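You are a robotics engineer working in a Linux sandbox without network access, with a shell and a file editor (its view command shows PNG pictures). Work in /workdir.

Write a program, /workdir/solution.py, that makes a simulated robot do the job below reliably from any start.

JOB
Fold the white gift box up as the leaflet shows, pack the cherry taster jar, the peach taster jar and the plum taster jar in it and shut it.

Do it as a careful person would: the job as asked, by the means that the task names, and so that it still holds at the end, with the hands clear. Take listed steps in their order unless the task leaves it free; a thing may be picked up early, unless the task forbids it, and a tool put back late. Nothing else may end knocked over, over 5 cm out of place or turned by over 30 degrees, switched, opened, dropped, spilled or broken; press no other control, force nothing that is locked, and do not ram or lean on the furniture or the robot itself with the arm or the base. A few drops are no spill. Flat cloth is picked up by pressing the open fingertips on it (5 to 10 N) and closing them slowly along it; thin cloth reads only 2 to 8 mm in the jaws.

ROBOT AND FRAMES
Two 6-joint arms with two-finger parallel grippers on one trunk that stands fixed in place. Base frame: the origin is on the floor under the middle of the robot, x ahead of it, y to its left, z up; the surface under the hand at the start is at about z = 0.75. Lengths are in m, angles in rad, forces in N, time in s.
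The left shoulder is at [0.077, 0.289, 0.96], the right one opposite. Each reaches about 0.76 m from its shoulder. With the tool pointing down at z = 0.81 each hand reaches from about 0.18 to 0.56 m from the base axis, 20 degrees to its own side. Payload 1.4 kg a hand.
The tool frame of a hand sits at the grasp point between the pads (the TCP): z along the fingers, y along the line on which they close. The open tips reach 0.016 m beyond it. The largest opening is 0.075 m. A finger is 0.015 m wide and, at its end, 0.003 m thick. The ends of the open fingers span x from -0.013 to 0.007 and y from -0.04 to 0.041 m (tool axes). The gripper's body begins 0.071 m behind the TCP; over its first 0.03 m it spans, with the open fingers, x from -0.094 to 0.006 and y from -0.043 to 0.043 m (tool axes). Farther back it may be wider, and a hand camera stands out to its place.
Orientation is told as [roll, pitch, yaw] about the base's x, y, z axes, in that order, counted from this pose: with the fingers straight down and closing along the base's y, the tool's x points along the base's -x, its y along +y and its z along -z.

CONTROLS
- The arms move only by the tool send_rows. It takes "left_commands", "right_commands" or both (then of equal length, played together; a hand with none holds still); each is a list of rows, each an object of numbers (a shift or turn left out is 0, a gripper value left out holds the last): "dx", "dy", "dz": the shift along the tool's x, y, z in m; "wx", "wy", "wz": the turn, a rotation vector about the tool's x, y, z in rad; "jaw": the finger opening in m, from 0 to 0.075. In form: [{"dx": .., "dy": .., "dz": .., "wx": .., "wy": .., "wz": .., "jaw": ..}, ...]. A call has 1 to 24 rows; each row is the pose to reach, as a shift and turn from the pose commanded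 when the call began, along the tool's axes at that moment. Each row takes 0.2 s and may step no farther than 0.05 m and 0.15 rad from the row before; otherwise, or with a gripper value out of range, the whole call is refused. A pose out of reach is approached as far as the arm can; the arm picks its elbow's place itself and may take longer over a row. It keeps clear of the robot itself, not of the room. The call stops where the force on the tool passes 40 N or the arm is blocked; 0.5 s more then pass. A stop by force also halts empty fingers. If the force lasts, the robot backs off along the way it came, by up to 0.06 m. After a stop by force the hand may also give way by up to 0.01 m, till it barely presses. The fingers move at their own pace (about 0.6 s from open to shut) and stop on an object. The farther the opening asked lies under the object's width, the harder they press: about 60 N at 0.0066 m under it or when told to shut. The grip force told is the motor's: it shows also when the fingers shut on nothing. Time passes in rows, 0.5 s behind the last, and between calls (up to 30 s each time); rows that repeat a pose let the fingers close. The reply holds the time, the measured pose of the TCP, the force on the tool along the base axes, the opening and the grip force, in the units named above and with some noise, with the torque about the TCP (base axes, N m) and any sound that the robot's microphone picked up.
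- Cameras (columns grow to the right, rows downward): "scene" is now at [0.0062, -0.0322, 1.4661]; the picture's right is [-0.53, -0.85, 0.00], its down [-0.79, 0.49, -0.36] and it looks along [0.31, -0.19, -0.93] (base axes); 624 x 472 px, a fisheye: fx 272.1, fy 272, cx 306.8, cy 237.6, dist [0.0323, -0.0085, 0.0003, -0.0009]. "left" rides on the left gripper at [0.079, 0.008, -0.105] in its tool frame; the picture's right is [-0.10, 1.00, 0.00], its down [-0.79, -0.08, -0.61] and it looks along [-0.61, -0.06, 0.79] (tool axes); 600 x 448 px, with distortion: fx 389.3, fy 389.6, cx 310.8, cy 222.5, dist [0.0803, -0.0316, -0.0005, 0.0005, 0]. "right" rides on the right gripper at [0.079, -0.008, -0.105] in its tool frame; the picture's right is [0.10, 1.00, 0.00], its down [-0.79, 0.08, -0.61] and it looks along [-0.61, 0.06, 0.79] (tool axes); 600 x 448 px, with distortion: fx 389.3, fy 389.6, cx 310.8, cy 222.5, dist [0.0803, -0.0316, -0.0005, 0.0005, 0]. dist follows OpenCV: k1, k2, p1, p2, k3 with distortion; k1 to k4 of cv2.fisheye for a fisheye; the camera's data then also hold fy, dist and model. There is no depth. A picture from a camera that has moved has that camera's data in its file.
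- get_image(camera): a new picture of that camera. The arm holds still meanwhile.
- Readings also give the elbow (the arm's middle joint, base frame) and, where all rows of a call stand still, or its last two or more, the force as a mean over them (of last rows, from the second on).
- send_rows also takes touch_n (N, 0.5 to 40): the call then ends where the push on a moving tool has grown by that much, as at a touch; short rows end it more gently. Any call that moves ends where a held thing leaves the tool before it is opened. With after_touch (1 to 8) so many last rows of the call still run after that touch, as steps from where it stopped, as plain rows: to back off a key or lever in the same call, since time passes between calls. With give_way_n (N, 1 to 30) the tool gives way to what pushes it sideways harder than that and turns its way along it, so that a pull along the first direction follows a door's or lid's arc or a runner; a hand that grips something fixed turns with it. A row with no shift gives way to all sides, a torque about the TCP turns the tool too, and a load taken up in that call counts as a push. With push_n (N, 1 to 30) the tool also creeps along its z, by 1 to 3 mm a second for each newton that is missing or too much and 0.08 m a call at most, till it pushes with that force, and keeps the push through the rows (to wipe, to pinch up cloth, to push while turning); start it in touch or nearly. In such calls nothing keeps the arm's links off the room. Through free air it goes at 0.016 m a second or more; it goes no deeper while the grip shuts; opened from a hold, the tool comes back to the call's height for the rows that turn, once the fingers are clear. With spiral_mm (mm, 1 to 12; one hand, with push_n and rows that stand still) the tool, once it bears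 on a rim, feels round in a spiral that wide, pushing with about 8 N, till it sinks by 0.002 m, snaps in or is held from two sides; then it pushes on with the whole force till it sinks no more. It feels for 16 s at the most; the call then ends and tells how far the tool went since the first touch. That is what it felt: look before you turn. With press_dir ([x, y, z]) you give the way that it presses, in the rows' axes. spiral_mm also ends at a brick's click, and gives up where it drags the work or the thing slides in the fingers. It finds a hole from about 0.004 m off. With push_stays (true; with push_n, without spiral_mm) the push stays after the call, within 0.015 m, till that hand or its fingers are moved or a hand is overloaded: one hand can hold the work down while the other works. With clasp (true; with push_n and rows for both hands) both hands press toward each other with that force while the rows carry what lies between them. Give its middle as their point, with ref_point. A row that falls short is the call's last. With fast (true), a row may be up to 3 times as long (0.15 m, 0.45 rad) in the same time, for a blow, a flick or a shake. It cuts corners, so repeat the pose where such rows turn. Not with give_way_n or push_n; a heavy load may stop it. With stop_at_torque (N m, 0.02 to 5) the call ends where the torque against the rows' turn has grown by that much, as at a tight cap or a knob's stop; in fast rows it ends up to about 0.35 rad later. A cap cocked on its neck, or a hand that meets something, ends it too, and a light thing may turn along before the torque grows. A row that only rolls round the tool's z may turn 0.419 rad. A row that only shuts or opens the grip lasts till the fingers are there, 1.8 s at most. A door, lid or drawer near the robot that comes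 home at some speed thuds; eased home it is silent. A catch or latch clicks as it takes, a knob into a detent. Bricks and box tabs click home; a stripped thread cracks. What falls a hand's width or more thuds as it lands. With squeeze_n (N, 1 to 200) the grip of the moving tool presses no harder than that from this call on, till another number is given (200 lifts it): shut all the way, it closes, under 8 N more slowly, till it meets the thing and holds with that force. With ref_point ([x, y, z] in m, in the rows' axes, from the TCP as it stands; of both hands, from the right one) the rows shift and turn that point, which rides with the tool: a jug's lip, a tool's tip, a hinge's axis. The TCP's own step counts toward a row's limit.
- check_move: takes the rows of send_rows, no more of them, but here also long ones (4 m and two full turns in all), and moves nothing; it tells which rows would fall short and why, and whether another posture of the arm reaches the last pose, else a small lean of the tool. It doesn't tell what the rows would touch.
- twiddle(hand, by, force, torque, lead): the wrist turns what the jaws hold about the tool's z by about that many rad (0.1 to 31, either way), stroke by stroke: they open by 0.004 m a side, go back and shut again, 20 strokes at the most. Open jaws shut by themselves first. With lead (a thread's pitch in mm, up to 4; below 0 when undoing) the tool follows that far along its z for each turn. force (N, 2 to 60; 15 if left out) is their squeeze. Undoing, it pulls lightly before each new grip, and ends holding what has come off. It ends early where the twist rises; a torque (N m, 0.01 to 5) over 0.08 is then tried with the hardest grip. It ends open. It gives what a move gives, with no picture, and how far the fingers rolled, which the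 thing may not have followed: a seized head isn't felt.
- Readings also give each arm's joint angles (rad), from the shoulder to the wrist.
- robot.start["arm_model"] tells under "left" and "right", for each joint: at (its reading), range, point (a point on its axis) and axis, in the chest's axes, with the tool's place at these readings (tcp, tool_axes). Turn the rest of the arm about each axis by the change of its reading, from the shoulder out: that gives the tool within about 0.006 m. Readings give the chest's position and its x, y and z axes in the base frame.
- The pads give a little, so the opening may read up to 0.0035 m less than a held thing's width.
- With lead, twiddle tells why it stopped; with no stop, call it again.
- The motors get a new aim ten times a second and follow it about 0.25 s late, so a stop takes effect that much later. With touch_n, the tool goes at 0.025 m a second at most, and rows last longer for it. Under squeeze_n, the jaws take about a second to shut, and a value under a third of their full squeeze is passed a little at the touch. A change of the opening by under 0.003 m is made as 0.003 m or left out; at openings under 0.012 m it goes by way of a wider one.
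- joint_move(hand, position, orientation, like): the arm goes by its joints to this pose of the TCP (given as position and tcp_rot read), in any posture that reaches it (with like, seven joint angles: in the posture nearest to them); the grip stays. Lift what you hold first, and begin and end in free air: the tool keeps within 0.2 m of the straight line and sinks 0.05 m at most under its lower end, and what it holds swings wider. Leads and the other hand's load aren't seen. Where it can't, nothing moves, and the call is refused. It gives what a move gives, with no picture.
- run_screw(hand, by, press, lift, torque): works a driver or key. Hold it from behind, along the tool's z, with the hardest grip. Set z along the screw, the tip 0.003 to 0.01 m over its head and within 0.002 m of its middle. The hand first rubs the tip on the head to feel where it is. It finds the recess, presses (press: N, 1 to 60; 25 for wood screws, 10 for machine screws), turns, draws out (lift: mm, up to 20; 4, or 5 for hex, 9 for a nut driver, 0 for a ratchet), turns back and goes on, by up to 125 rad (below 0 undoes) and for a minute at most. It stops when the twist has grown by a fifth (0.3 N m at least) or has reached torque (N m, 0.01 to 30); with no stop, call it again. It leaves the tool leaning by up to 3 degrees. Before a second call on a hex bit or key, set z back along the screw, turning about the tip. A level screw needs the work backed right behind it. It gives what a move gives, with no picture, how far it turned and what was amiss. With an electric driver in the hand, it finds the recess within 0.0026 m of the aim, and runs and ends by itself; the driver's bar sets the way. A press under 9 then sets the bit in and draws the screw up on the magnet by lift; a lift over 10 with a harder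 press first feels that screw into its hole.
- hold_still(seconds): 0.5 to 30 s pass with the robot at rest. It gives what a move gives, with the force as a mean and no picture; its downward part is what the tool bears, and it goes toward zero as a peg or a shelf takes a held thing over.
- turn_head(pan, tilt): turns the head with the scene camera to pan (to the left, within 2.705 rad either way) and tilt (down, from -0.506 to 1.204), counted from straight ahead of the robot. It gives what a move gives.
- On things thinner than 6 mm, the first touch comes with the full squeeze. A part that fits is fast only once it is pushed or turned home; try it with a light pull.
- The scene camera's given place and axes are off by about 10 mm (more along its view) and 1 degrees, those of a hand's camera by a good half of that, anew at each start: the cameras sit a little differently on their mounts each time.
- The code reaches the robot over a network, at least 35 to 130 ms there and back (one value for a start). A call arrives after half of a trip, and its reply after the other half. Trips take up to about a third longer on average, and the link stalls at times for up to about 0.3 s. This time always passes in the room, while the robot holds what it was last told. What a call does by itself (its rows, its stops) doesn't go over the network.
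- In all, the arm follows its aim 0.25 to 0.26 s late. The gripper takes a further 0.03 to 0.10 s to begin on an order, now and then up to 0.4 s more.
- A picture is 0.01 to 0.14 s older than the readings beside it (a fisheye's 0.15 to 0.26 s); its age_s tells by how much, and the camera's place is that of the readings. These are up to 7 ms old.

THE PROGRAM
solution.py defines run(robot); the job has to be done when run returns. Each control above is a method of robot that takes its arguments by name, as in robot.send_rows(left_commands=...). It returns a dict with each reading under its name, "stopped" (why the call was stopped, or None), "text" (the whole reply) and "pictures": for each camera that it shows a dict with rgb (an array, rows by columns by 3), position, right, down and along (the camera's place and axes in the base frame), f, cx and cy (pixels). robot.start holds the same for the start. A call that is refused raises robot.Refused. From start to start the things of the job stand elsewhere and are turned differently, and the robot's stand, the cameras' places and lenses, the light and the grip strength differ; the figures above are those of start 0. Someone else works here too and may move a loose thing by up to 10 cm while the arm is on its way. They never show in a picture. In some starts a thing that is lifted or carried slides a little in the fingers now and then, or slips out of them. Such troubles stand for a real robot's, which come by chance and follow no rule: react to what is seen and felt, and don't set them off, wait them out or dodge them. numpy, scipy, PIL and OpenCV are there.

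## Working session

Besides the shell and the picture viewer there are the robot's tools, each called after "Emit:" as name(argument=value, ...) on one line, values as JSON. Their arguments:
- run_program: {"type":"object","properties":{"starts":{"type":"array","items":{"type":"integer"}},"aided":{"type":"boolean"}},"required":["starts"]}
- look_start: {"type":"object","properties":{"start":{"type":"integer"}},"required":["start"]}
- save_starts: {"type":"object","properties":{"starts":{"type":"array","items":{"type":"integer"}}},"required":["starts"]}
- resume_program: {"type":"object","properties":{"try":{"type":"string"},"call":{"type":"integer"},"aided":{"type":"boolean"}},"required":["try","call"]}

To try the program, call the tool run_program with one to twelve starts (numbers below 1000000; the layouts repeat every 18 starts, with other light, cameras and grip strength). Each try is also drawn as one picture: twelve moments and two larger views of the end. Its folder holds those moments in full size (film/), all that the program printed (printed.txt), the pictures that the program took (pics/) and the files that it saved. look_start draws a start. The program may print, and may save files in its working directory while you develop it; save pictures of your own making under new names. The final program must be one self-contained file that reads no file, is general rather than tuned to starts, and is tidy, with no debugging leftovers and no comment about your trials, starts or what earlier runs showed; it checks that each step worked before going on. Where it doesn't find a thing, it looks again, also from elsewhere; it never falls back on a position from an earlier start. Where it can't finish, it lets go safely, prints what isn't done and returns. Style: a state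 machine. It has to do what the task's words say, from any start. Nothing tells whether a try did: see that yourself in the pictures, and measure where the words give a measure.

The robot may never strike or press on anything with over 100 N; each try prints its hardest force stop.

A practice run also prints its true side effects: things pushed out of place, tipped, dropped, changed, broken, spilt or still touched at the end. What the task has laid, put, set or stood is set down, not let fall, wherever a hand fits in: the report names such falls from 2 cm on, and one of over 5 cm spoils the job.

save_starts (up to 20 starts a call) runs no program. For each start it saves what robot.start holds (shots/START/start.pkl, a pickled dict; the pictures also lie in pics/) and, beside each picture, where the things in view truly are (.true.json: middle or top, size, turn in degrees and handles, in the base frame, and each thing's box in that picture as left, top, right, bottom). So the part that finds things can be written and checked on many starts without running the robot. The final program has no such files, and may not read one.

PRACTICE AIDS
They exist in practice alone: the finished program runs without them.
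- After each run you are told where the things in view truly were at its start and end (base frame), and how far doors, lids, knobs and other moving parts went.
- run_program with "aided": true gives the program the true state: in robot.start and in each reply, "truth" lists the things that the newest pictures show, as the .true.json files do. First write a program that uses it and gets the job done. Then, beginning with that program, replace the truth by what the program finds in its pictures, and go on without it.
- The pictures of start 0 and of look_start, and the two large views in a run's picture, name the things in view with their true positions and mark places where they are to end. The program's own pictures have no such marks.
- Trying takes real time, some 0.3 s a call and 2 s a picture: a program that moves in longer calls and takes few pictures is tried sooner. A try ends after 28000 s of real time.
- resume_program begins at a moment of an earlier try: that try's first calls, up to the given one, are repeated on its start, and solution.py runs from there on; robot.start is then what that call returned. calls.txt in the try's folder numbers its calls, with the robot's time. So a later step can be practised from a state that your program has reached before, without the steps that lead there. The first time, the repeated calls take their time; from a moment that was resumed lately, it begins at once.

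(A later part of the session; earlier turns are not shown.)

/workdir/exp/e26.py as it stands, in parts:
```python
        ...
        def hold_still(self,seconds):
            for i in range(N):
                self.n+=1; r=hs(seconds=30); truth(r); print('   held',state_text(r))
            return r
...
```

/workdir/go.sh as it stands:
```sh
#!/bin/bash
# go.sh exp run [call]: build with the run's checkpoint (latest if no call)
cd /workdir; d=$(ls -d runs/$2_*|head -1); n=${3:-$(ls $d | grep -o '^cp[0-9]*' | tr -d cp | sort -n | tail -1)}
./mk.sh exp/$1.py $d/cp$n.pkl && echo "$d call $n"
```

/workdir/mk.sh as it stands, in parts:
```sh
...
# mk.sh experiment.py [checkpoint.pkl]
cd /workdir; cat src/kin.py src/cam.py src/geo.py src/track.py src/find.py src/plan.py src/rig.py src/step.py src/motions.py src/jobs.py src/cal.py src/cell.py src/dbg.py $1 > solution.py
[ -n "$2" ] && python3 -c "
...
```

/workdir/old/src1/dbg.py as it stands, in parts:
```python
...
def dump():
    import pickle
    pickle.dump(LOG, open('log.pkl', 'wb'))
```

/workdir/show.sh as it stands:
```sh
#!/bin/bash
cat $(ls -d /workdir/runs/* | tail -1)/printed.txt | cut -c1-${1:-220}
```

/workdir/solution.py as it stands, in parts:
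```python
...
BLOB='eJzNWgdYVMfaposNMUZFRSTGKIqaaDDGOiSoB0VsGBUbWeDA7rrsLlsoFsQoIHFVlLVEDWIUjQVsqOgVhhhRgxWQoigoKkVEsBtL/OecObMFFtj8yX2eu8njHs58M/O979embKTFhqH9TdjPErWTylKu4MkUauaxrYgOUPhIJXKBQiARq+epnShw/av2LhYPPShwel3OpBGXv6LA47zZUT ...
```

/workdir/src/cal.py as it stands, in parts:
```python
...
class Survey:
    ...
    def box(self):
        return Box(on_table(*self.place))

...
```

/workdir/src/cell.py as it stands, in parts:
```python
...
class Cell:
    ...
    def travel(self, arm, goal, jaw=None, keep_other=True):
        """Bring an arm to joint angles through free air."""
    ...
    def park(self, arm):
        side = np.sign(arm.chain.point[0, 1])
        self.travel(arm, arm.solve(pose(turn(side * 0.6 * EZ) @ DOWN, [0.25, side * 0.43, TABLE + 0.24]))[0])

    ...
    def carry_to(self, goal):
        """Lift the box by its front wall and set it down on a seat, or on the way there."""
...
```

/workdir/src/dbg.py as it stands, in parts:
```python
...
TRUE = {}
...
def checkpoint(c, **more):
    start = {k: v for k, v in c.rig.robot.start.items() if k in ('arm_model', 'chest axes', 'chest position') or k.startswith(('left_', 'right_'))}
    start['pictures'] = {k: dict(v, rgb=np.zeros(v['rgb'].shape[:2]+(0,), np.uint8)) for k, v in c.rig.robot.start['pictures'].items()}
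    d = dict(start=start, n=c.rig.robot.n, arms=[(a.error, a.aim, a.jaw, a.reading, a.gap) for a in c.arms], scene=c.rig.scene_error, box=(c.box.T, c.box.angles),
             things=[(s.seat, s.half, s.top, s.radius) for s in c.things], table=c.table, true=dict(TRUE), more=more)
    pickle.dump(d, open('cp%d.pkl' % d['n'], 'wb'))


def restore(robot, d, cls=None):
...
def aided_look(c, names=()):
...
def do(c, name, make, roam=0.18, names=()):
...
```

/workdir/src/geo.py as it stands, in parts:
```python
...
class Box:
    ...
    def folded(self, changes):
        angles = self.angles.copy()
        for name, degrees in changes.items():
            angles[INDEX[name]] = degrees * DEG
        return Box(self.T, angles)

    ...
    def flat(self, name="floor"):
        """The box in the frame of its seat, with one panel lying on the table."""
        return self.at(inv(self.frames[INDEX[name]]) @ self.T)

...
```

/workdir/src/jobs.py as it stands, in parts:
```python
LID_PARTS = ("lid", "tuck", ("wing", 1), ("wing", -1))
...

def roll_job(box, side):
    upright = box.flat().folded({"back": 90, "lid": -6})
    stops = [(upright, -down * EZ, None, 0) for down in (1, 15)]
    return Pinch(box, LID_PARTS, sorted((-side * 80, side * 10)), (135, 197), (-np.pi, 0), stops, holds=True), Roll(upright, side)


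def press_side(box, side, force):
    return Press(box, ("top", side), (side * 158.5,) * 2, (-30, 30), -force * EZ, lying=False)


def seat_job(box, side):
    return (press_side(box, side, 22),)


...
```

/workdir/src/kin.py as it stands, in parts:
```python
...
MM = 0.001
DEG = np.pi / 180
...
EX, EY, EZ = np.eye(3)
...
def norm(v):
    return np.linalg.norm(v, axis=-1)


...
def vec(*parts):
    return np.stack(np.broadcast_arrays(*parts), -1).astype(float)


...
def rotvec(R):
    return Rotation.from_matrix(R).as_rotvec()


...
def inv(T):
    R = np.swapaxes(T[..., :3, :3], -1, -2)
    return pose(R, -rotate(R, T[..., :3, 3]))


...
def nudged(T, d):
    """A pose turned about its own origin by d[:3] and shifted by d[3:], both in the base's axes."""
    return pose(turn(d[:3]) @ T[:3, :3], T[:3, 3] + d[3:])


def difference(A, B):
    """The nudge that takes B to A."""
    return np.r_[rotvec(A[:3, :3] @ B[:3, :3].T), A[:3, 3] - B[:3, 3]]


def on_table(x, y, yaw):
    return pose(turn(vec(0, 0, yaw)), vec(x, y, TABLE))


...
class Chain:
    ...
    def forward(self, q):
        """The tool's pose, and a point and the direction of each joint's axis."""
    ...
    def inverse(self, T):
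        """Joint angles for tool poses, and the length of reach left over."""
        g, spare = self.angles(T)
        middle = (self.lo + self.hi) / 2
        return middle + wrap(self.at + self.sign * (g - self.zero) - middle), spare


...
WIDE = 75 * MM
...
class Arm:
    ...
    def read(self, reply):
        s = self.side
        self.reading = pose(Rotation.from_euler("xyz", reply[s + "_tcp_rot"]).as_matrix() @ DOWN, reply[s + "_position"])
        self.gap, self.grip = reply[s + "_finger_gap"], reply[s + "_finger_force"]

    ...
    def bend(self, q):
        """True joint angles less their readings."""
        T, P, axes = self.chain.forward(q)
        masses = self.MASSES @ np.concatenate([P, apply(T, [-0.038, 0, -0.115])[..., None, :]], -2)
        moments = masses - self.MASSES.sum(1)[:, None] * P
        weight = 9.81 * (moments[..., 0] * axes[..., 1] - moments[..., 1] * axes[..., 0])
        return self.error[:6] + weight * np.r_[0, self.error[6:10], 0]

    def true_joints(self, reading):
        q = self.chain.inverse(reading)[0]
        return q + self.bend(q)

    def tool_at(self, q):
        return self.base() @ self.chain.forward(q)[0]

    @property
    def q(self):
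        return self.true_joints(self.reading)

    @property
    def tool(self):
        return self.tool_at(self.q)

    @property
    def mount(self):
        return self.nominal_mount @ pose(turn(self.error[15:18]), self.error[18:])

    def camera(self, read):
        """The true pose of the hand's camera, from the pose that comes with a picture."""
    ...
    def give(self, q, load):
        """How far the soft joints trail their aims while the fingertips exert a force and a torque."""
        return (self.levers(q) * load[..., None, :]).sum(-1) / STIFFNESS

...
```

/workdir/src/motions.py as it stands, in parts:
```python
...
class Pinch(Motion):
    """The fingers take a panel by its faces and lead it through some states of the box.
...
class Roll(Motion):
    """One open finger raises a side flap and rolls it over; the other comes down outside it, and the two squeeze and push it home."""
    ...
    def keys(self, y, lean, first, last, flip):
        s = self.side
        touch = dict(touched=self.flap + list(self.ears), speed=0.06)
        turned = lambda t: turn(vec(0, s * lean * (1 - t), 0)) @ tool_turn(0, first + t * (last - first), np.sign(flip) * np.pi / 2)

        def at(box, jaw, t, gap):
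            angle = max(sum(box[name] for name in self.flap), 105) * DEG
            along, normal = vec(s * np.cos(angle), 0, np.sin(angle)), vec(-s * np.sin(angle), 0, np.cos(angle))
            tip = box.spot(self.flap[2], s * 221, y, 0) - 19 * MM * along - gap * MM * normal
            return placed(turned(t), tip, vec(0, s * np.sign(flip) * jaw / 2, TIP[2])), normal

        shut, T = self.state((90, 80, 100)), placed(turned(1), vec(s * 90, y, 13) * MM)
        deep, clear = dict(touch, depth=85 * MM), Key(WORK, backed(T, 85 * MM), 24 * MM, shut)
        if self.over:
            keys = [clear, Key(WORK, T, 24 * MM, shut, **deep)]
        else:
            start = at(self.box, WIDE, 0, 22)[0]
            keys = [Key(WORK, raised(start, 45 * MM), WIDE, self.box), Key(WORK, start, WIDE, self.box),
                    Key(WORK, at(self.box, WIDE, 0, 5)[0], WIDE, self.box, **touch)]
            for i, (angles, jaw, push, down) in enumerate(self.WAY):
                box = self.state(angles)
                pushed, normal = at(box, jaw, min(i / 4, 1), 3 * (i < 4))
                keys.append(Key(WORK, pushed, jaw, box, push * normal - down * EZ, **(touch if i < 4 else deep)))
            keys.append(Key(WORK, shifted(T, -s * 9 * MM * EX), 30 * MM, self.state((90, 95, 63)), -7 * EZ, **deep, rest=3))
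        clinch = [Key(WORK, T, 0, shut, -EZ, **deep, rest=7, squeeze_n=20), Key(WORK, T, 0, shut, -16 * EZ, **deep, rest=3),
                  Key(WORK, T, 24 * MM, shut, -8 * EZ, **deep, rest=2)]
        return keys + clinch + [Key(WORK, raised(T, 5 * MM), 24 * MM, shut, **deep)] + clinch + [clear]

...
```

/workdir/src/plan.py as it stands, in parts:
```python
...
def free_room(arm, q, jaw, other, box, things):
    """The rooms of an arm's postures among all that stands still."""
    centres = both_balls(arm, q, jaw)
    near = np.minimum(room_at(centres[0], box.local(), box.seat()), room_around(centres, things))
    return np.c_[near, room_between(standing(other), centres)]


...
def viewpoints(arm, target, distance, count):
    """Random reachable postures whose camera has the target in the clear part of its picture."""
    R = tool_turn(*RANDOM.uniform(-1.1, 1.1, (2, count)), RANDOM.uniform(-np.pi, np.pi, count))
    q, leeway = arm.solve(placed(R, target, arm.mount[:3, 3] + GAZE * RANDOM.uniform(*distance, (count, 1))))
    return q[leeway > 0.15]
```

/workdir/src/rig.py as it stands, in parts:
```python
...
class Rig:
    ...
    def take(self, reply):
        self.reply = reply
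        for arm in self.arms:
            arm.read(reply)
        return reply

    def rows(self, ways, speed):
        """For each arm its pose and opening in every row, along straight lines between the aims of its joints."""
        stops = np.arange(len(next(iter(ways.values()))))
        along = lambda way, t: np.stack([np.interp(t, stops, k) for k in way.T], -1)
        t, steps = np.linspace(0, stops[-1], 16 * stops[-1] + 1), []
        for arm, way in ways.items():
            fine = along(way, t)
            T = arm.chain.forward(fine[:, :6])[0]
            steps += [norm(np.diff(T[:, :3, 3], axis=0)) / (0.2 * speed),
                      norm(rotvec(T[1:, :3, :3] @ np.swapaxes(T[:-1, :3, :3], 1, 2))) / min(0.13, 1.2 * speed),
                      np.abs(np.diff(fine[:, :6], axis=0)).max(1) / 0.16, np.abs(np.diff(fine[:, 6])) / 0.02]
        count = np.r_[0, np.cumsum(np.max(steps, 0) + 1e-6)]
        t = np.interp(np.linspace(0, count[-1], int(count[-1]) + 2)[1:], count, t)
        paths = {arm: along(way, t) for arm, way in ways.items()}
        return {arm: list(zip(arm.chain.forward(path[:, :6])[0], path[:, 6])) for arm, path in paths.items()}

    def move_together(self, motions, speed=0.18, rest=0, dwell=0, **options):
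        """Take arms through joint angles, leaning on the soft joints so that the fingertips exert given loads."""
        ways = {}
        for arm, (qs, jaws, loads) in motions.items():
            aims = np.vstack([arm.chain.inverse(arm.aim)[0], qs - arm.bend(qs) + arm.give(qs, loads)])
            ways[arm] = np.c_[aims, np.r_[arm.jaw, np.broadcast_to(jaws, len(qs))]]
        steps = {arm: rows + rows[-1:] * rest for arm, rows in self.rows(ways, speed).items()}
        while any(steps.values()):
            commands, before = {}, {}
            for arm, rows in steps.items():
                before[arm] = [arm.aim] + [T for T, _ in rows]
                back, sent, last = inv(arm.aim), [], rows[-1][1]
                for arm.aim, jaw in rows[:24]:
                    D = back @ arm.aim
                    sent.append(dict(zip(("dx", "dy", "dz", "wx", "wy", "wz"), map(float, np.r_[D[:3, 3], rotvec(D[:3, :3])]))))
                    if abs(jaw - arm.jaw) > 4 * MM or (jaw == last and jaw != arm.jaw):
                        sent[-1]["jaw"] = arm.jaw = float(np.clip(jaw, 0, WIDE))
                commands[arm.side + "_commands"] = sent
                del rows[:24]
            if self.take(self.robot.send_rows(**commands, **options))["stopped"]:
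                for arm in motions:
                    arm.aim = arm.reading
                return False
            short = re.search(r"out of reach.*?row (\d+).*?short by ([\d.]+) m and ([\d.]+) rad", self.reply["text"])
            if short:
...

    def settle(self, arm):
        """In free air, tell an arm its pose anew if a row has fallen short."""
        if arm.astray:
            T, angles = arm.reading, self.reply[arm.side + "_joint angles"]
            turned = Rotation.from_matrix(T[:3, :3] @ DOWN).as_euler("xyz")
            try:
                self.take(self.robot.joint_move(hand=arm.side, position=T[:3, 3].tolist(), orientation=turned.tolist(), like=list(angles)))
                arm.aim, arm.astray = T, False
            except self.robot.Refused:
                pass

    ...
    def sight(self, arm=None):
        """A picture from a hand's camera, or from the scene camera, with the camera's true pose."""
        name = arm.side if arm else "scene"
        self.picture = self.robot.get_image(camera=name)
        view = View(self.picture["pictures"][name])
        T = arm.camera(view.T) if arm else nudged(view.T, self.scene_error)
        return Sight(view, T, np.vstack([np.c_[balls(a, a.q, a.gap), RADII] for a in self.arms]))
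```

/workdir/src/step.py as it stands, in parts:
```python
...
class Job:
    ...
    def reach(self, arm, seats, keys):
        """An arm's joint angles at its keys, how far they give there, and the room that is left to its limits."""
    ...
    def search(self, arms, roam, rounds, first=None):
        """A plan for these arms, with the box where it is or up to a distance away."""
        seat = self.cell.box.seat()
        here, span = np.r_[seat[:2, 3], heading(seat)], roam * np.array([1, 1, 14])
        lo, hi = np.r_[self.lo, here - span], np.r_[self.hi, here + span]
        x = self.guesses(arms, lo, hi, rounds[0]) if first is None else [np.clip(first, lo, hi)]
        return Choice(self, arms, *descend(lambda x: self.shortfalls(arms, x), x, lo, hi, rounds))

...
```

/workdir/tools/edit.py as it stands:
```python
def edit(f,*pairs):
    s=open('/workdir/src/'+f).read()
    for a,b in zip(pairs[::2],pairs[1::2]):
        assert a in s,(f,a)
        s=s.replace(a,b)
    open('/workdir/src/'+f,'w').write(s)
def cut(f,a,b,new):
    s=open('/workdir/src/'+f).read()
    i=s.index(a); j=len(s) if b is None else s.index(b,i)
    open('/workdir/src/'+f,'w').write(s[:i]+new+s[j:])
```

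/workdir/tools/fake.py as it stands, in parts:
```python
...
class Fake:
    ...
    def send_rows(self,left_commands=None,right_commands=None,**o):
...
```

Emit:
resume_program(try="048_start2", call=362, aided=true)

```text
start 2: the program ran to its end; ended at 1069 s after 62 calls; force stops 0; side effects: none; picture: runs/054_start2/film.png
truly, at the start (base frame, m): white gift box middle [0.389, 0.171, 0.751], turned -64.0 degrees; cherry taster jar middle [0.385, -0.25, 0.773], turned -68.0 degrees; white gift box inside top [0.393, 0.173, 0.753], turned -64.0 degrees; peach taster jar middle [0.459, -0.22, 0.773], turned -68.0 degrees; plum taster jar middle [0.533, -0.189, 0.773], turned -68.0 degrees; white gift box front wall middle [0.315, 0.136, 0.751], turned to 0.0 degrees (shut 90.0, open 0.0); white gift box right front ear middle [0.365, 0.035, 0.751], turned to -0.0 degrees (shut 90.0, open 0.0); white gift box left front ear middle [0.267, 0.238, 0.751], turned to -0.0 degrees (shut 90.0, open 0.0); white gift box right outer wall middle [0.443, 0.06, 0.751], turned to -0.0 degrees (shut 90.0, open 0.0); white gift box left outer wall middle [0.335, 0.283, 0.751], turned to -0.0 degrees (shut 90.0, open 0.0); white gift box back wall middle [0.463, 0.207, 0.751], turned to -0.0 degrees (shut 90.0, open 0.0); white gift box right wall top middle [0.458, 0.029, 0.751], turned to -0.0 degrees (shut 90.0, open 0.0); white gift box left wall top middle [0.32, 0.313, 0.751], turned to -0.0 degrees (shut 90.0, open 0.0); white gift box right back ear middle [0.51, 0.105, 0.751], turned to 0.0 degrees (shut 90.0, open 0.0); white gift box right inner wall middle [0.472, 0.0, 0.751], turned to -0.0 degrees (shut 90.0, open 0.0); white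 gift box left back ear middle [0.412, 0.308, 0.751], turned to 0.0 degrees (shut 90.0, open 0.0)
truly, at the end (base frame, m): white gift box middle [0.379, 0.091, 0.751], turned -84.0 degrees; cherry taster jar middle [0.385, -0.25, 0.773], turned -68.0 degrees; white gift box inside top [0.383, 0.092, 0.753], turned -84.0 degrees; peach taster jar middle [0.459, -0.22, 0.773], turned -68.0 degrees; plum taster jar middle [0.533, -0.189, 0.773], turned -68.0 degrees; white gift box left lid wing middle [0.435, 0.202, 0.861], turned to -1.4 degrees (shut 90.0, open 0.0); white gift box right inner wall middle [0.395, -0.048, 0.796], turned to 61.1 degrees (shut 90.0, open 0.0); white gift box right front ear middle [0.355, -0.002, 0.784], turned to 88.7 degrees (shut 90.0, open 0.0); white gift box right lid wing middle [0.457, -0.005, 0.861], turned to 0.1 degrees (shut 90.0, open 0.0); white gift box tuck flap middle [0.455, 0.1, 0.937], turned to 0.9 degrees (shut 90.0, open 0.0); white gift box left front ear middle [0.335, 0.178, 0.784], turned to 87.2 degrees (shut 90.0, open 0.0); white gift box right wall top middle [0.396, -0.062, 0.768], turned to 47.6 degrees (shut 90.0, open 0.0); white gift box left inner wall middle [0.359, 0.275, 0.785], turned to -0.1 degrees (shut 90.0, open 0.0); white gift box left back ear middle [0.402, 0.186, 0.784], turned to 84.4 degrees (shut 90.0, open 0.0); white gift box lid middle [0.446, 0.099, 0.861], turned to 1.2 degrees (shut 90.0, open 0.0); white gift box left wall top middle [0.362, 0.244, 0.774], turned to -0.1 degrees (shut 90.0, open 0.0)
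truly, parts that move: white gift box front wall turns from 90 (shut) to 0 (open) degrees: 0 at the start, 0 to 87.1 on the way, 80.7 at the end; white gift box right front ear turns from 90 (shut) to 0 (open) degrees: -0 at the start, -0 to 90 on the way, 88.7 at the end; white gift box left front ear turns from 90 (shut) to 0 (open) degrees: -0 at the start, -0 to 87.2 on the way, 87.2 at the end; white gift box right outer wall turns from 90 (shut) to 0 (open) degrees: -0 at the start, -0 to 90.4 on the way, 12.8 at the end; white gift box left outer wall turns from 90 (shut) to 0 (open) degrees: -0 at the start, -0 to 21.2 on the way, 20.1 at the end; white gift box back wall turns from 90 (shut) to 0 (open) degrees: -0 at the start, -0 to 84.7 on the way, 81.3 at the end; white gift box right wall top turns from 90 (shut) to 0 (open) degrees: -0 at the start, -0 to 89.9 on the way, 47.6 at the end; white gift box left wall top turns from 90 (shut) to 0 (open) degrees: -0 at the start, -0.1 to -0 on the way, -0.1 at the end
2,2,-12 g2 | F=84 B=66 lbe=84 rfe=89 rbe=88 rO=54 rT=51 rI=64 (405 90 y-96 t24) 
1005 key 6 l -50,67,154 F 2,2,-12 g26 | F=84 B=77 lbe=84 rfe=89 rbe=88 rO=51 rT=50 rI=63 (386 94 y-84 t0) 
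1007 key 7 l -88,70,213 F 4,3,-15 g26 | F=84 B=77 lfe=87 rfe=89 rbe=88 rO=51 rT=50 rI=63 (386 94 y-84 t0) 
STOPPED
look 400: F=84 B=77 rfe=89 rbe=87 rO=50 rT=50 rI=64 lfe=87 lbe=84 lW=-2 lO=20 box(0.379 0.090 0.750 y-85 t0) share 0.86 off [ 0.1 -0.  -0.3  0.2 -1.1 -0.4]
roll 1 6s
  l cost 6.9 room 0.90 flaws 2.8 seat 0.0
  x -68 197 -0.64 -0.59 -20 0.00 0.39 0.39 0.17 0.38 0.09 -1.48
1026 key 1 l -57,83,130 F 0,0,0 g26 | F=84 B=77 lfe=87 lbe=84 lO=20 rfe=89 rI=63 (386 94 y-84 t0) 
1029 key 2 l -56,83,131 F 0,0,0 g2 | F=84 B=76 lfe=87 lbe=84 lO=20 rfe=89 rI=63 (385 93 y-84 t0) 
1030 key 4 l -58,61,129 F -1,1,-13 g2 | F=84 B=81 L=3 lfe=87 lbe=84 lO=20 rfe=89 rI=63 (380 93 y-84 t0) 
1033 key 1 r 132,-22,90 F 0,1,-2 g75 | B=81 L=3 lbe=84 rfe=89 rbe=88 rO=51 rT=50 rI=63 (380 93 y-84 t0) 
1039 key 9 r 103,-32,20 F -3,0,-2 g53 | F=84 L=3 lbe=84 rfe=89 rbe=88 rO=8 rT=80 rI=83 (380 93 y-84 t0) 
1041 key 10 r 99,-31,7 F -2,1,-7 g30 | F=84 L=3 lbe=84 rfe=90 rbe=90 rT=84 rI=100 (380 93 y-84 t0) 
1044 key 11 r 91,-23,10 F 0,0,0 g2 | F=82 B=81 L=3 lbe=84 rfe=89 rbe=90 rO=10 rT=79 rI=100 (380 92 y-83 t0) 
1046 key 12 r 91,-25,7 F 0,0,-14 g2 | F=83 B=81 L=3 lbe=84 rfe=88 rbe=90 rO=9 rT=78 rI=101 (380 92 y-83 t0) 
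1048 key 13 r 83,-25,4 F 2,-1,-3 g24 | F=83 B=81 L=3 lbe=84 rfe=88 rbe=90 rT=68 rI=105 (380 92 y-83 t0) 
1049 key 14 r 85,-25,16 F 1,1,1 g24 | F=83 B=81 L=3 lbe=84 rfe=88 rbe=90 rO=3 rT=63 rI=84 (380 92 y-83 t0) 
1052 key 15 r 91,-25,10 F 0,1,-1 g2 | F=84 B=81 L=3 lbe=84 rfe=89 rbe=90 rO=13 rT=50 rI=63 (380 92 y-83 t0) 
1054 key 16 r 91,-27,7 F 0,0,-14 g2 | F=86 B=81 L=3 lbe=84 rfe=89 rbe=90 rO=13 rT=50 rI=63 (380 92 y-83 t0) 
1056 key 17 r 93,-30,3 F 0,0,-5 g24 | F=86 B=80 L=3 lbe=84 rfe=89 rbe=90 rT=49 rI=63 (379 92 y-84 t0) 
1058 key 18 r 91,-54,87 F 0,0,1 g24 | F=81 L=3 lbe=84 rfe=89 rbe=90 rO=13 rT=48 rI=61 (379 92 y-84 t0) 
1059 key 5 l -56,60,134 F -1,-1,1 g2 | F=81 lbe=84 rfe=89 rbe=90 rO=13 rT=48 rI=61 (379 91 y-84 t0) 
1061 key 6 l -56,58,136 F 0,0,0 g26 | F=81 lbe=84 rfe=89 rbe=90 rO=13 rT=48 rI=61 (379 91 y-84 t0) 
1062 key 7 l -107,62,174 F -1,0,1 g26 | F=81 lbe=84 rfe=89 rbe=90 rO=13 rT=48 rI=61 (379 91 y-84 t0) 
look 424: F=81 B=81 L=2 rfe=89 rbe=90 rO=13 rT=48 rI=61 lfe=88 lbe=85 lO=20 box(0.370 0.089 0.750 y-84 t0) share 0.85 off [ 0.1  0.1  0.4 -1.1  0.8  0.5]
```

```bash
cd /workdir && ./show.sh 240 | head -42
```

```text
roll 1 5s
  l cost 59.1 room 0.18 flaws 3.3 seat 0.0; 0.4 lag 0.5; 1.12 lag 0.2; 0 own; 1.9 box(h1) 0.7 b59; 1.10 box(h1) 0.2 b59; 1.11 box(h1) 0.6 b59; 1.12 box(h1) 0.6 b59; 1.13 box(h1) 0.6 b59; 1.14 box(h1) 0.7 b59; 1.15 box(h1) 0.6 b59; 1.16 box(
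  x -80 195 -0.96 -0.44 -25 0.08 0.37 0.32 0.71 0.38 0.08 -0.76
  l cost 10.1 room 0.76 flaws 2.0 seat 0.3; 1.18 obst 0.8 b58; 1.10 box(h1) 0.8 b21; 1.11 box(h1) 0.8 b43; 1.12 box(h1) 0.8 b43; 1.13 box(h1) 0.8 b21; 1.15 box(h1) 0.8 b43; 1.16 box(h1) 0.8 b43; 1.17 box(h1) 0.8 b21
  x -69 182 -1.08 0.50 -16 0.03 0.35 0.41 0.25 0.39 0.12 -1.73
  l cost 0.0 room 1.60 flaws 0.0 seat 0.0
  x 39 -89 1.52 0.15 0.38 0.08 -0.76
945 key 1 l 42,-53,26 F 0,0,0 g26 | F=87 B=85 lfe=87 lbe=84 rfe=89 rbe=92 rO=22 (390 79 y-43 t0) 
947 key 2 l 41,-53,24 F 0,0,0 g2 | F=87 B=84 lfe=87 lbe=84 rfe=89 rbe=92 rO=22 (390 79 y-43 t0) 
950 key 8 l -50,-29,24 F 1,0,-3 g2 | F=87 B=81 lfe=87 lbe=84 rfe=89 rbe=92 rO=22 (391 126 y-98 t0) 
952 key 9 l -51,-28,22 F 0,0,1 g26 | F=87 B=81 lfe=87 lbe=84 rfe=89 rbe=92 rO=22 (391 126 y-98 t0) 
953 key 10 l -57,-27,84 F -1,-1,3 g26 | F=87 B=81 lfe=87 lbe=84 rfe=89 rbe=92 rO=22 (391 126 y-98 t0) 
look 373: F=87 B=81 rfe=89 rbe=93 rO=22 lfe=87 lbe=85 lO=21 box(0.383 0.123 0.750 y-98 t0) share 0.92 off [ 0.  -0.2  0.6 -0.8  0.4 -0.3]
roll 1 6s
  l cost 10.5 room 0.76 flaws 2.0 seat 0.0; 1.18 obst 0.8 b58; 1.10 box(h1) 0.8 b21; 1.11 box(h1) 0.8 b43; 1.12 box(h1) 0.8 b43; 1.13 box(h1) 0.8 b21; 1.15 box(h1) 0.8 b43; 1.16 box(h1) 0.8 b43; 1.17 box(h1) 0.8 b21
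  x -72 175 -1.04 0.51 -16 -0.04 0.41 0.41 0.32 0.38 0.12 -1.71
969 key 1 l -66,66,108 F 0,0,0 g26 | F=87 B=81 lfe=87 lbe=84 lO=21 (391 126 y-98 t0) 
971 key 2 l -65,66,109 F 0,0,0 g2 | F=87 B=81 lfe=87 lbe=84 lO=21 (390 126 y-97 t0) 
973 key 4 l -68,62,104 F 0,1,-14 g2 | F=87 B=83 lfe=87 lbe=84 lO=21 (389 125 y-97 t0) 
977 key 1 r 275,-16,39 F 0,1,-3 g75 | B=83 lfe=87 lbe=84 lO=21 (389 125 y-97 t0) 
984 key 9 r 79,-17,30 F 0,0,-4 g36 | F=87 B=83 lbe=84 rfe=90 rbe=90 rO=89 rT=90 rI=53 (388 126 y-97 t0) 
985 key 10 r 81,-18,27 F 0,0,0 g29 | F=87 B=83 lbe=84 rfe=90 rbe=91 rO=89 rT=90 rI=64 (390 125 y-97 t0) stopped in row 1 (right hand): the held thing left the tool; the commanded pose is now the measured one
988 key 11 r 86,-17,22 F -1,1,-5 g18 | F=87 lbe=84 rfe=90 rbe=90 rO=90 rT=79 rI=88 (390 126 y-97 t0) 
991 key 12 r 88,-18,19 F -1,1,-19 g15 | F=87 lbe=84 rfe=90 rbe=90 rO=90 rT=73 rI=97 (390 126 y-97 t0) 
992 key 13 r 88,-21,4 F 1,0,-3 g24 | F=87 B=83 lbe=84 rfe=89 rbe=89 rO=89 rT=78 rI=91 (389 126 y-97 t0) 
994 key 14 r 86,-19,13 F 1,0,3 g24 | F=87 B=83 lbe=84 rfe=89 rbe=89 rO=89 rT=77 rI=88 (390 124 y-97 t0) 
996 key 15 r 91,-21,12 F 0,1,-1 g9 | F=87 B=84 lbe=84 rfe=90 rbe=90 rO=90 rT=70 rI=110 (390 125 y-97 t0) 
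998 key 16 r 92,-22,9 F 0,0,-15 g9 | F=87 B=84 lbe=84 rfe=90 rbe=90 rO=90 rT=70 rI=110 (390 125 y-97 t0) 
1000 key 17 r 95,-24,4 F 0,0,-5 g24 | F=86 B=84 lbe=84 rfe=90 rbe=90 rO=90 rT=69 rI=109 (389 125 y-97 t0) 
1002 key 18 r 92,-52,87 F 0,0,1 g24 | F=84 B=83 lbe=84 rfe=89 rbe=88 rO=52 rT=50 rI=64 (386 126 y-97 t0) 
1003 key 5 l -52,68,152 F 2,2,-12 g2 | F=84 B=66 lbe=84 rfe=89 rbe=88 rO=54 rT=51 rI=64 (405 90 y-96 t24) 
1005 key 6 l -50,67,154 F 2,2,-12 g26 | F=84 B=77 lbe=84 rfe=89 rbe=88 rO=51 rT=50 rI=63 (386 94 y-84 t0) 
1007 key 7 l -88,70,213 F 4,3,-15 g26 | F=84 B=77 lfe=87 rfe=89 rbe=88 rO=51 rT=50 rI=63 (386 94 y-84 t0) 
STOPPED
look 400: F=84 B=77 rfe=89 rbe=87 rO=50 rT=50 rI=64 lfe=87 lbe=84 lW=-2 lO=20 box(0.379 0.090 0.750 y-85 t0) share 0.86 off [ 0.1 -0.  -0.3  0.2 -1.1 -0.4]
roll 1 6s
  l cost 6.9 room 0.90 flaws 2.8 seat 0.0
  x -68 197 -0.64 -0.59 -20 0.00 0.39 0.39 0.17 0.38 0.09 -1.48
1026 key 1 l -57,83,130 F 0,0,0 g26 | F=84 B=77 lfe=87 lbe=84 lO=20 rfe=89 rI=63 (386 94 y-84 t0) 
1029 key 2 l -56,83,131 F 0,0,0 g2 | F=84 B=76 lfe=87 lbe=84 lO=20 rfe=89 rI=63 (385 93 y-84 t0) 
1030 key 4 l -58,61,129 F -1,1,-13 g2 | F=84 B=81 L=3 lfe=87 lbe=84 lO=20 rfe=89 rI=63 (380 93 y-84 t0) 
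1033 key 1 r 132,-22,90 F 0,1,-2 g75 | B=81 L=3 lbe=84 rfe=89 rbe=88 rO=51 rT=50 rI=63 (380 93 y-84 t0) 
```

View /workdir/runs/054_start2/film.png

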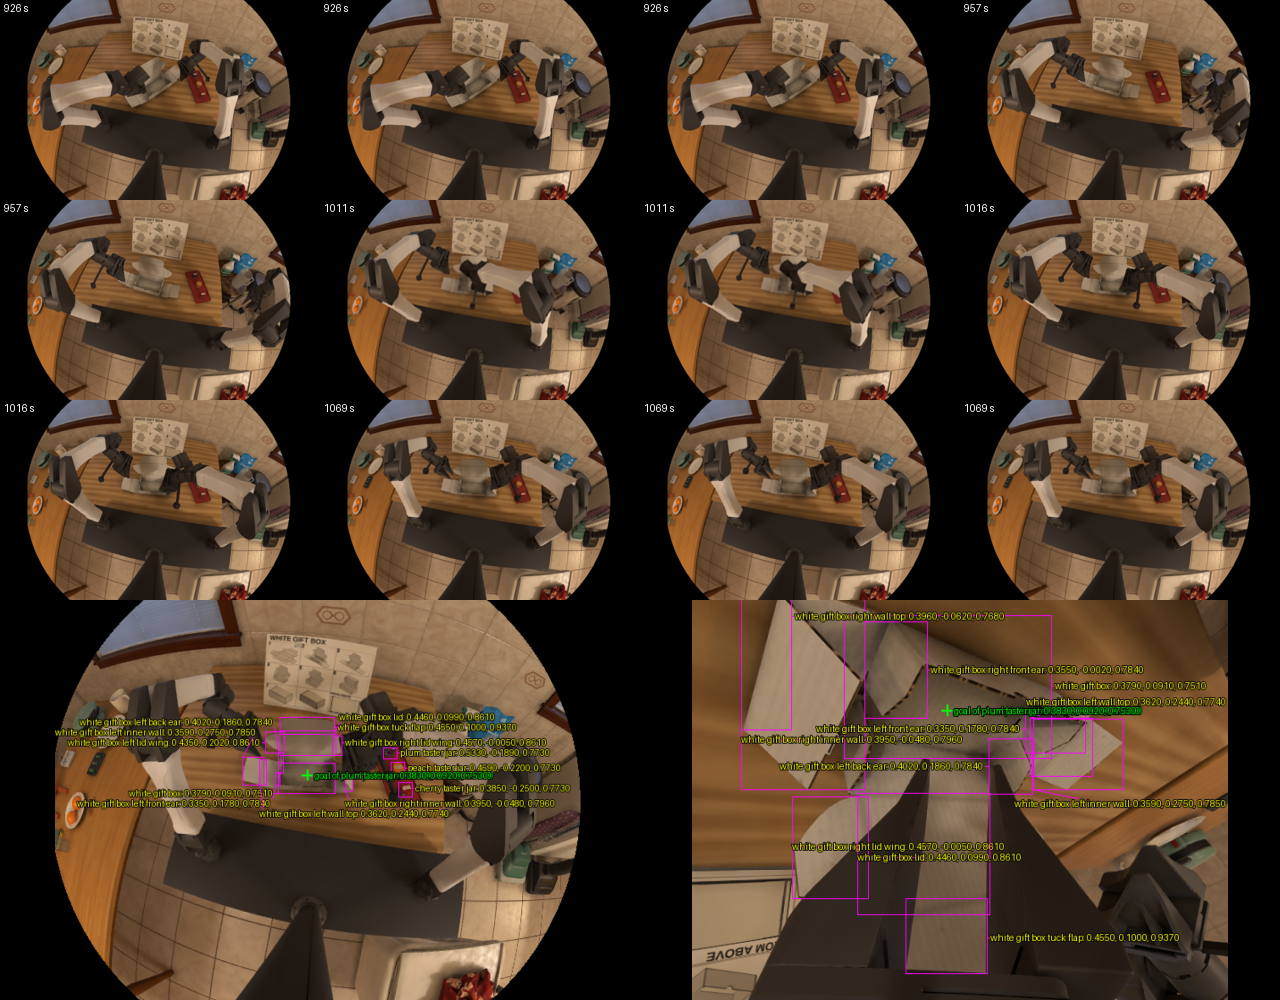

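```bash
cd /workdir && cat > /tmp/ed.py <<'EOF'
exec(open('/workdir/tools/edit.py').read())
cut('rig.py','    def rows(self','    def settle(self','''    def rows(self, ways, speed):
        """For each arm the aims of its joints and its opening in every row, along straight lines between given ones."""
        ways = {arm: np.vstack([arm.aims, way]) for arm, way in ways.items()}
        stops = np.arange(len(next(iter(ways.values()))))
        along = lambda way, t: np.stack([np.interp(t, stops, k) for k in way.T], -1)
        t, steps = np.linspace(0, stops[-1], 16 * stops[-1] + 1), []
        for arm, way in ways.items():
            fine = along(way, t)
            T = arm.chain.forward(fine[:, :6])[0]
            steps += [norm(np.diff(T[:, :3, 3], axis=0)) / (0.2 * speed),
                      norm(rotvec(T[1:, :3, :3] @ np.swapaxes(T[:-1, :3, :3], 1, 2))) / min(0.13, 1.2 * speed),
                      np.abs(np.diff(fine[:, :6], axis=0)).max(1) / 0.16, np.abs(np.diff(fine[:, 6])) / 0.02]
        count = np.r_[0, np.cumsum(np.max(steps, 0) + 1e-6)]
        t = np.interp(np.linspace(0, count[-1], int(count[-1]) + 2)[1:], count, t)
        return {arm: along(way, t) for arm, way in ways.items()}

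    def send(self, paths, options):
        """One call's worth of rows; gives how many were done before a stop or one that fell short, else None."""
        commands, poses = {}, {}
        for arm, path in paths.items():
            poses[arm] = np.array([arm.aim, *arm.chain.forward(path[:24, :6])[0]])
            commands[arm.side + "_commands"] = rows = []
            for D, jaw in zip(inv(arm.aim) @ poses[arm][1:], path[:, 6]):
                rows.append(dict(zip(("dx", "dy", "dz", "wx", "wy", "wz"), map(float, np.r_[D[:3, 3], rotvec(D[:3, :3])]))))
                if abs(jaw - arm.jaw) > 4 * MM or (jaw == path[-1, 6] and jaw != arm.jaw):
                    rows[-1]["jaw"] = arm.jaw = float(np.clip(jaw, 0, WIDE))
            arm.aim = poses[arm][-1]
        reply = self.take(self.robot.send_rows(**commands, **options))
        if reply["stopped"]:
            row = re.search(r"stopped in row (\\d+)", reply["text"])
            done = int(row[1]) - 1 if row else len(rows) - 1
            for arm in self.arms:
                arm.aim = arm.reading
            for arm, path in paths.items():
                arm.jaw = path[done, 6]
            return done
        short = re.search(r"out of reach.*?row (\\d+).*?short by ([\\d.]+) m and ([\\d.]+) rad", reply["text"])
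        if short:
            for arm in paths:
                last, missed = poses[arm][int(short[1]) - 1:][:2]
                step = difference(missed, last)
                lost = (float(short[2]) + 0.1 * float(short[3])) / (norm(step[3:]) + 0.1 * norm(step[:3]) + 1e-9)
                arm.aim, arm.astray = nudged(last, max(1 - lost, 0) * step), True
            return int(short[1]) - 1

    def follow(self, ways, speed, rest=0, persist=0, **options):
        """Play aims of the joints; so many times go on although something slid out from between the fingers."""
        idle = {arm: arm.aims[None] for arm in self.arms if arm not in ways}
        paths = {arm: np.vstack([path] + [path[-1]] * rest) for arm, path in self.rows(ways, speed).items()}
        for first in range(0, len(next(iter(paths.values()))), 24):
            done = self.send({arm: path[first:] for arm, path in paths.items()}, options)
            if done is not None:
                slid = "left the tool" in str(self.reply["stopped"])
                if slid and idle:
                    self.send(self.rows(idle, speed), {})
                rest_of_way = {arm: path[first + done:] for arm, path in paths.items()}
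                return bool(slid and persist) and self.follow(rest_of_way, speed, rest, persist - 1, **options)
        return True

    def move_together(self, motions, speed=0.18, dwell=0, **options):
        """Take arms through true joint angles, leaning on the soft joints so that the fingertips exert given loads."""
        ways = {arm: np.c_[qs - arm.bend(qs) + arm.give(qs, loads), np.broadcast_to(jaws, len(qs))] for arm, (qs, jaws, loads) in motions.items()}
        done = self.follow(ways, speed, **options)
        if done and dwell:
            self.take(self.robot.hold_still(seconds=dwell))
        return done

''')
edit('kin.py','''    @property
    def tool(self):''','''    @property
    def aims(self):
        return np.r_[self.chain.inverse(self.aim)[0], self.jaw]

    @property
    def tool(self):''')
cut('jobs.py','def roll_job','def press_side','''def roll_job(box, side):
    upright = box.flat().folded({"back": 90, "lid": -4})
    stops = [(box.flat(), -15 * EZ, None, 0), (upright, vec(0, -2.5, -15), None, 0)]
    return Pinch(box, LID_PARTS, sorted((-side * 80, side * 10)), (135, 197), (-np.pi, 0), stops, holds=True), Roll(upright, side)


''')
edit('motions.py','touch = dict(touched=self.flap + list(self.ears), speed=0.06)','touch = dict(touched=self.flap + list(self.ears), speed=0.06, persist=3)')
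EOF
python3 /tmp/ed.py; grep -n "stopped" runs/054_start2/calls.txt | head; sed -n 385,400p runs/054_start2/calls.txt | cut -c1-200; cat > exp/e31.py <<'EOF'
def run(robot):
    global VERBOSE
    c=restore(robot,BLOB)
    VERBOSE=0
    c.carry_to(on_table(0.39,0.04,-92*DEG)); aided_look(c); checkpoint(c,**c.more)
    for side in (1,-1):
        VERBOSE=1
        do(c,'roll %d'%side,lambda b:roll_job(b,side))
        if c.box['outer',side]<80: return
        if c.box['top',side]<83: do(c,'seat %d'%side,lambda b:seat_job(b,side))
    VERBOSE=0
    R=c.arms[1]; c.park(c.arms[0])
    t=TRUE['peach taster jar']['centre']
    for i in range(3):
        q=viewpoints(R,vec(*t),(0.22,0.3),2000); q=q[free_room(R,q,WIDE,c.arms[0],c.box,c.things).min(1)>4]
        c.travel(R,q[norm(q-R.q).argsort()[20*i]],WIDE); s=c.rig.sight(R)
        pickle.dump((s.view.__dict__,s.T,s.hidden>0),open('jars%d.pkl'%i,'wb'))
    checkpoint(c,**c.more)
EOF
./go.sh e31 048 362
```

```text
385 992.6 s send_rows
386 994.0 s send_rows
387 996.5 s send_rows
388 998.9 s send_rows
389 1000.5 s send_rows
390 1002.3 s send_rows
391 1003.6 s send_rows
392 1005.6 s send_rows
393 1007.0 s send_rows
394 1010.9 s send_rows
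395 1011.7 s joint_move
396 1012.7 s send_rows
397 1015.6 s send_rows
398 1015.7 s get_image
399 1015.9 s get_image
400 1016.0 s get_image
runs/048_start2 call 362
```

Emit:
resume_program(try="048_start2", call=362, aided=true)

```text
start 2: the program ran to its end; ended at 1045 s after 49 calls; force stops 0; side effects: none; picture: runs/055_start2/film.png
truly, at the start (base frame, m): white gift box middle [0.389, 0.171, 0.751], turned -64.0 degrees; cherry taster jar middle [0.385, -0.25, 0.773], turned -68.0 degrees; white gift box inside top [0.393, 0.173, 0.753], turned -64.0 degrees; peach taster jar middle [0.459, -0.22, 0.773], turned -68.0 degrees; plum taster jar middle [0.533, -0.189, 0.773], turned -68.0 degrees; white gift box front wall middle [0.315, 0.136, 0.751], turned to 0.0 degrees (shut 90.0, open 0.0); white gift box right front ear middle [0.365, 0.035, 0.751], turned to -0.0 degrees (shut 90.0, open 0.0); white gift box left front ear middle [0.267, 0.238, 0.751], turned to -0.0 degrees (shut 90.0, open 0.0); white gift box right outer wall middle [0.443, 0.06, 0.751], turned to -0.0 degrees (shut 90.0, open 0.0); white gift box left outer wall middle [0.335, 0.283, 0.751], turned to -0.0 degrees (shut 90.0, open 0.0); white gift box back wall middle [0.463, 0.207, 0.751], turned to -0.0 degrees (shut 90.0, open 0.0); white gift box right wall top middle [0.458, 0.029, 0.751], turned to -0.0 degrees (shut 90.0, open 0.0); white gift box left wall top middle [0.32, 0.313, 0.751], turned to -0.0 degrees (shut 90.0, open 0.0); white gift box right back ear middle [0.51, 0.105, 0.751], turned to 0.0 degrees (shut 90.0, open 0.0); white gift box right inner wall middle [0.472, 0.0, 0.751], turned to -0.0 degrees (shut 90.0, open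 0.0); white gift box left back ear middle [0.412, 0.308, 0.751], turned to 0.0 degrees (shut 90.0, open 0.0)
truly, at the end (base frame, m): white gift box middle [0.378, 0.134, 0.751], turned -93.0 degrees; cherry taster jar middle [0.385, -0.25, 0.773], turned -68.0 degrees; white gift box inside top [0.382, 0.134, 0.753], turned -93.0 degrees; peach taster jar middle [0.459, -0.22, 0.773], turned -68.0 degrees; plum taster jar middle [0.533, -0.189, 0.773], turned -68.0 degrees; white gift box left lid wing middle [0.448, 0.235, 0.862], turned to 0.2 degrees (shut 90.0, open 0.0); white gift box left front ear middle [0.349, 0.227, 0.784], turned to 87.2 degrees (shut 90.0, open 0.0); white gift box left inner wall middle [0.389, 0.318, 0.786], turned to -0.0 degrees (shut 90.0, open 0.0); white gift box left wall top middle [0.387, 0.288, 0.775], turned to -0.0 degrees (shut 90.0, open 0.0); white gift box right inner wall middle [0.372, 0.033, 0.813], turned to 63.8 degrees (shut 90.0, open 0.0); white gift box left outer wall middle [0.385, 0.256, 0.762], turned to 20.9 degrees (shut 90.0, open 0.0); white gift box left back ear middle [0.415, 0.224, 0.783], turned to 84.4 degrees (shut 90.0, open 0.0); white gift box right lid wing middle [0.436, 0.026, 0.862], turned to 0.1 degrees (shut 90.0, open 0.0); white gift box right wall top middle [0.37, 0.003, 0.802], turned to 50.1 degrees (shut 90.0, open 0.0); white gift box right front ear middle [0.339, 0.045, 0.784], turned to 86.1 degrees (shut 90.0, open 0.0); white gift box tuck flap middle [0.451, 0.13, 0.938], turned to 1.0 degrees (shut 90.0, open 0.0)
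truly, parts that move: white gift box front wall turns from 90 (shut) to 0 (open) degrees: 0 at the start, 0 to 87.1 on the way, 80.9 at the end; white gift box right front ear turns from 90 (shut) to 0 (open) degrees: -0 at the start, -0 to 89.9 on the way, 86.1 at the end; white gift box left front ear turns from 90 (shut) to 0 (open) degrees: -0 at the start, -0 to 87.2 on the way, 87.2 at the end; white gift box right outer wall turns from 90 (shut) to 0 (open) degrees: -0 at the start, -0 to 90 on the way, 51.1 at the end; white gift box left outer wall turns from 90 (shut) to 0 (open) degrees: -0 at the start, -0 to 21.2 on the way, 20.9 at the end; white gift box back wall turns from 90 (shut) to 0 (open) degrees: -0 at the start, -0 to 91.4 on the way, 84 at the end; white gift box right wall top turns from 90 (shut) to 0 (open) degrees: -0 at the start, -0 to 97.7 on the way, 50.1 at the end; white gift box left wall top turns from 90 (shut) to 0 (open) degrees: -0 at the start, -0 to -0 on the way, -0 at the end
e=89 rbe=92 rO=22 (384 137 y-94 t0) 
977 key 9 r -31,-70,77 F 0,0,2 g26 | F=86 B=79 lfe=87 rfe=89 rbe=92 rO=22 (384 137 y-94 t0) 
look 386: F=86 B=79 TK=1 rfe=89 rbe=93 rO=22 lfe=87 lbe=85 lW=1 lO=21 box(0.376 0.133 0.750 y-94 t0) share 0.88 off [-0.1 -0.1  0.5 -0.6 -1.2 -0.2]
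roll 1 5s
  l cost 13.1 room 0.75 flaws 2.5 seat 0.0; 1.18 obst 0.7 b58; 1.10 box(h1) 0.8 b21; 1.11 box(h1) 0.8 b43; 1.12 box(h1) 0.8 b43; 1.13 box(h1) 0.8 b21; 1.15 box(h1) 0.8 b43; 1.16 box(h1) 0.8 b43; 1.17 box(h1) 0.8 b21
  x -72 175 -1.04 0.53 -20 -0.01 0.42 0.39 0.51 0.38 0.13 -1.64
997 key 1 l -65,70,104 F 0,0,1 g26 | F=86 B=79 lfe=87 lbe=84 lO=21 (384 137 y-94 t0) 
999 key 2 l -64,71,105 F -1,0,1 g2 | F=86 B=78 lfe=87 lbe=84 lO=21 (383 137 y-93 t0) 
1001 key 4 l -67,51,101 F -1,-1,-12 g2 | F=86 B=91 L=-5 lfe=87 lbe=84 lO=21 (383 137 y-93 t0) 
1008 key 1 r 276,-19,38 F -1,1,-3 g74 | B=91 L=-5 lfe=87 lbe=84 lO=21 (383 137 y-93 t0) 
1015 key 9 r 79,-19,27 F 0,0,-3 g30 | F=86 L=-5 lbe=84 rfe=90 rbe=91 rO=89 rT=98 rI=54 (383 137 y-94 t0) 
1017 key 10 r 80,-23,4 F 1,-1,-2 g30 | F=86 B=91 L=-5 lbe=84 rfe=90 rbe=89 rO=89 rT=98 rI=63 (383 137 y-94 t0) 
1020 key 11 r 88,-24,7 F 1,0,2 g9 | F=85 B=91 L=-4 lbe=84 rfe=90 rbe=90 rO=90 rT=69 rI=111 (382 137 y-94 t1) 
1022 key 12 r 90,-26,2 F 1,-1,-11 g9 | F=85 B=91 L=-5 lbe=84 rfe=90 rbe=90 rO=90 rT=70 rI=110 (382 137 y-94 t0) 
1024 key 13 r 95,-25,4 F 0,-1,-5 g24 | F=85 B=91 L=-5 lbe=84 rfe=90 rbe=90 rO=90 rT=70 rI=110 (382 137 y-94 t0) 
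1025 key 14 r 92,-22,13 F 0,0,2 g24 | F=85 B=91 L=-5 lbe=84 rfe=90 rbe=90 rO=90 rT=69 rI=109 (382 137 y-94 t0) 
1027 key 15 r 89,-20,13 F 0,0,0 g9 | F=85 B=91 L=-5 lbe=84 rfe=90 rbe=90 rO=90 rT=69 rI=111 (382 137 y-94 t0) 
1030 key 16 r 90,-23,10 F 0,0,-15 g9 | F=85 B=91 L=-5 lbe=84 rfe=90 rbe=90 rO=90 rT=70 rI=110 (382 137 y-94 t0) 
1031 key 17 r 94,-26,4 F 1,0,-3 g24 | F=84 B=91 L=-5 lbe=84 rfe=90 rbe=90 rO=90 rT=70 rI=107 (382 137 y-94 t0) 
1033 key 18 r 92,-52,88 F 0,0,1 g24 | B=88 L=-2 lbe=84 rfe=86 rbe=89 rO=52 rT=50 rI=64 (377 137 y-94 t0) 
1034 key 5 l -65,52,109 F 0,0,1 g2 | F=81 B=86 lbe=84 rfe=86 rbe=89 rO=51 rT=50 rI=64 (378 134 y-93 t2) 
1036 key 6 l -65,54,110 F 0,0,0 g26 | F=81 B=84 lbe=84 rfe=86 rbe=89 rO=51 rT=50 rI=64 (378 134 y-93 t0) 
1037 key 7 l -96,57,164 F -1,0,2 g26 | F=81 lbe=84 rfe=86 rbe=89 rO=51 rT=50 rI=64 (378 134 y-93 t0) 
look 411: F=81 B=84 TK=2 rfe=86 rbe=89 rO=51 rT=50 rI=64 lfe=87 lbe=84 lO=21 box(0.370 0.132 0.750 y-94 t0) share 0.85 off [ 0.2 -0.  -0.1 -0.7  0.8 -0.3]
```

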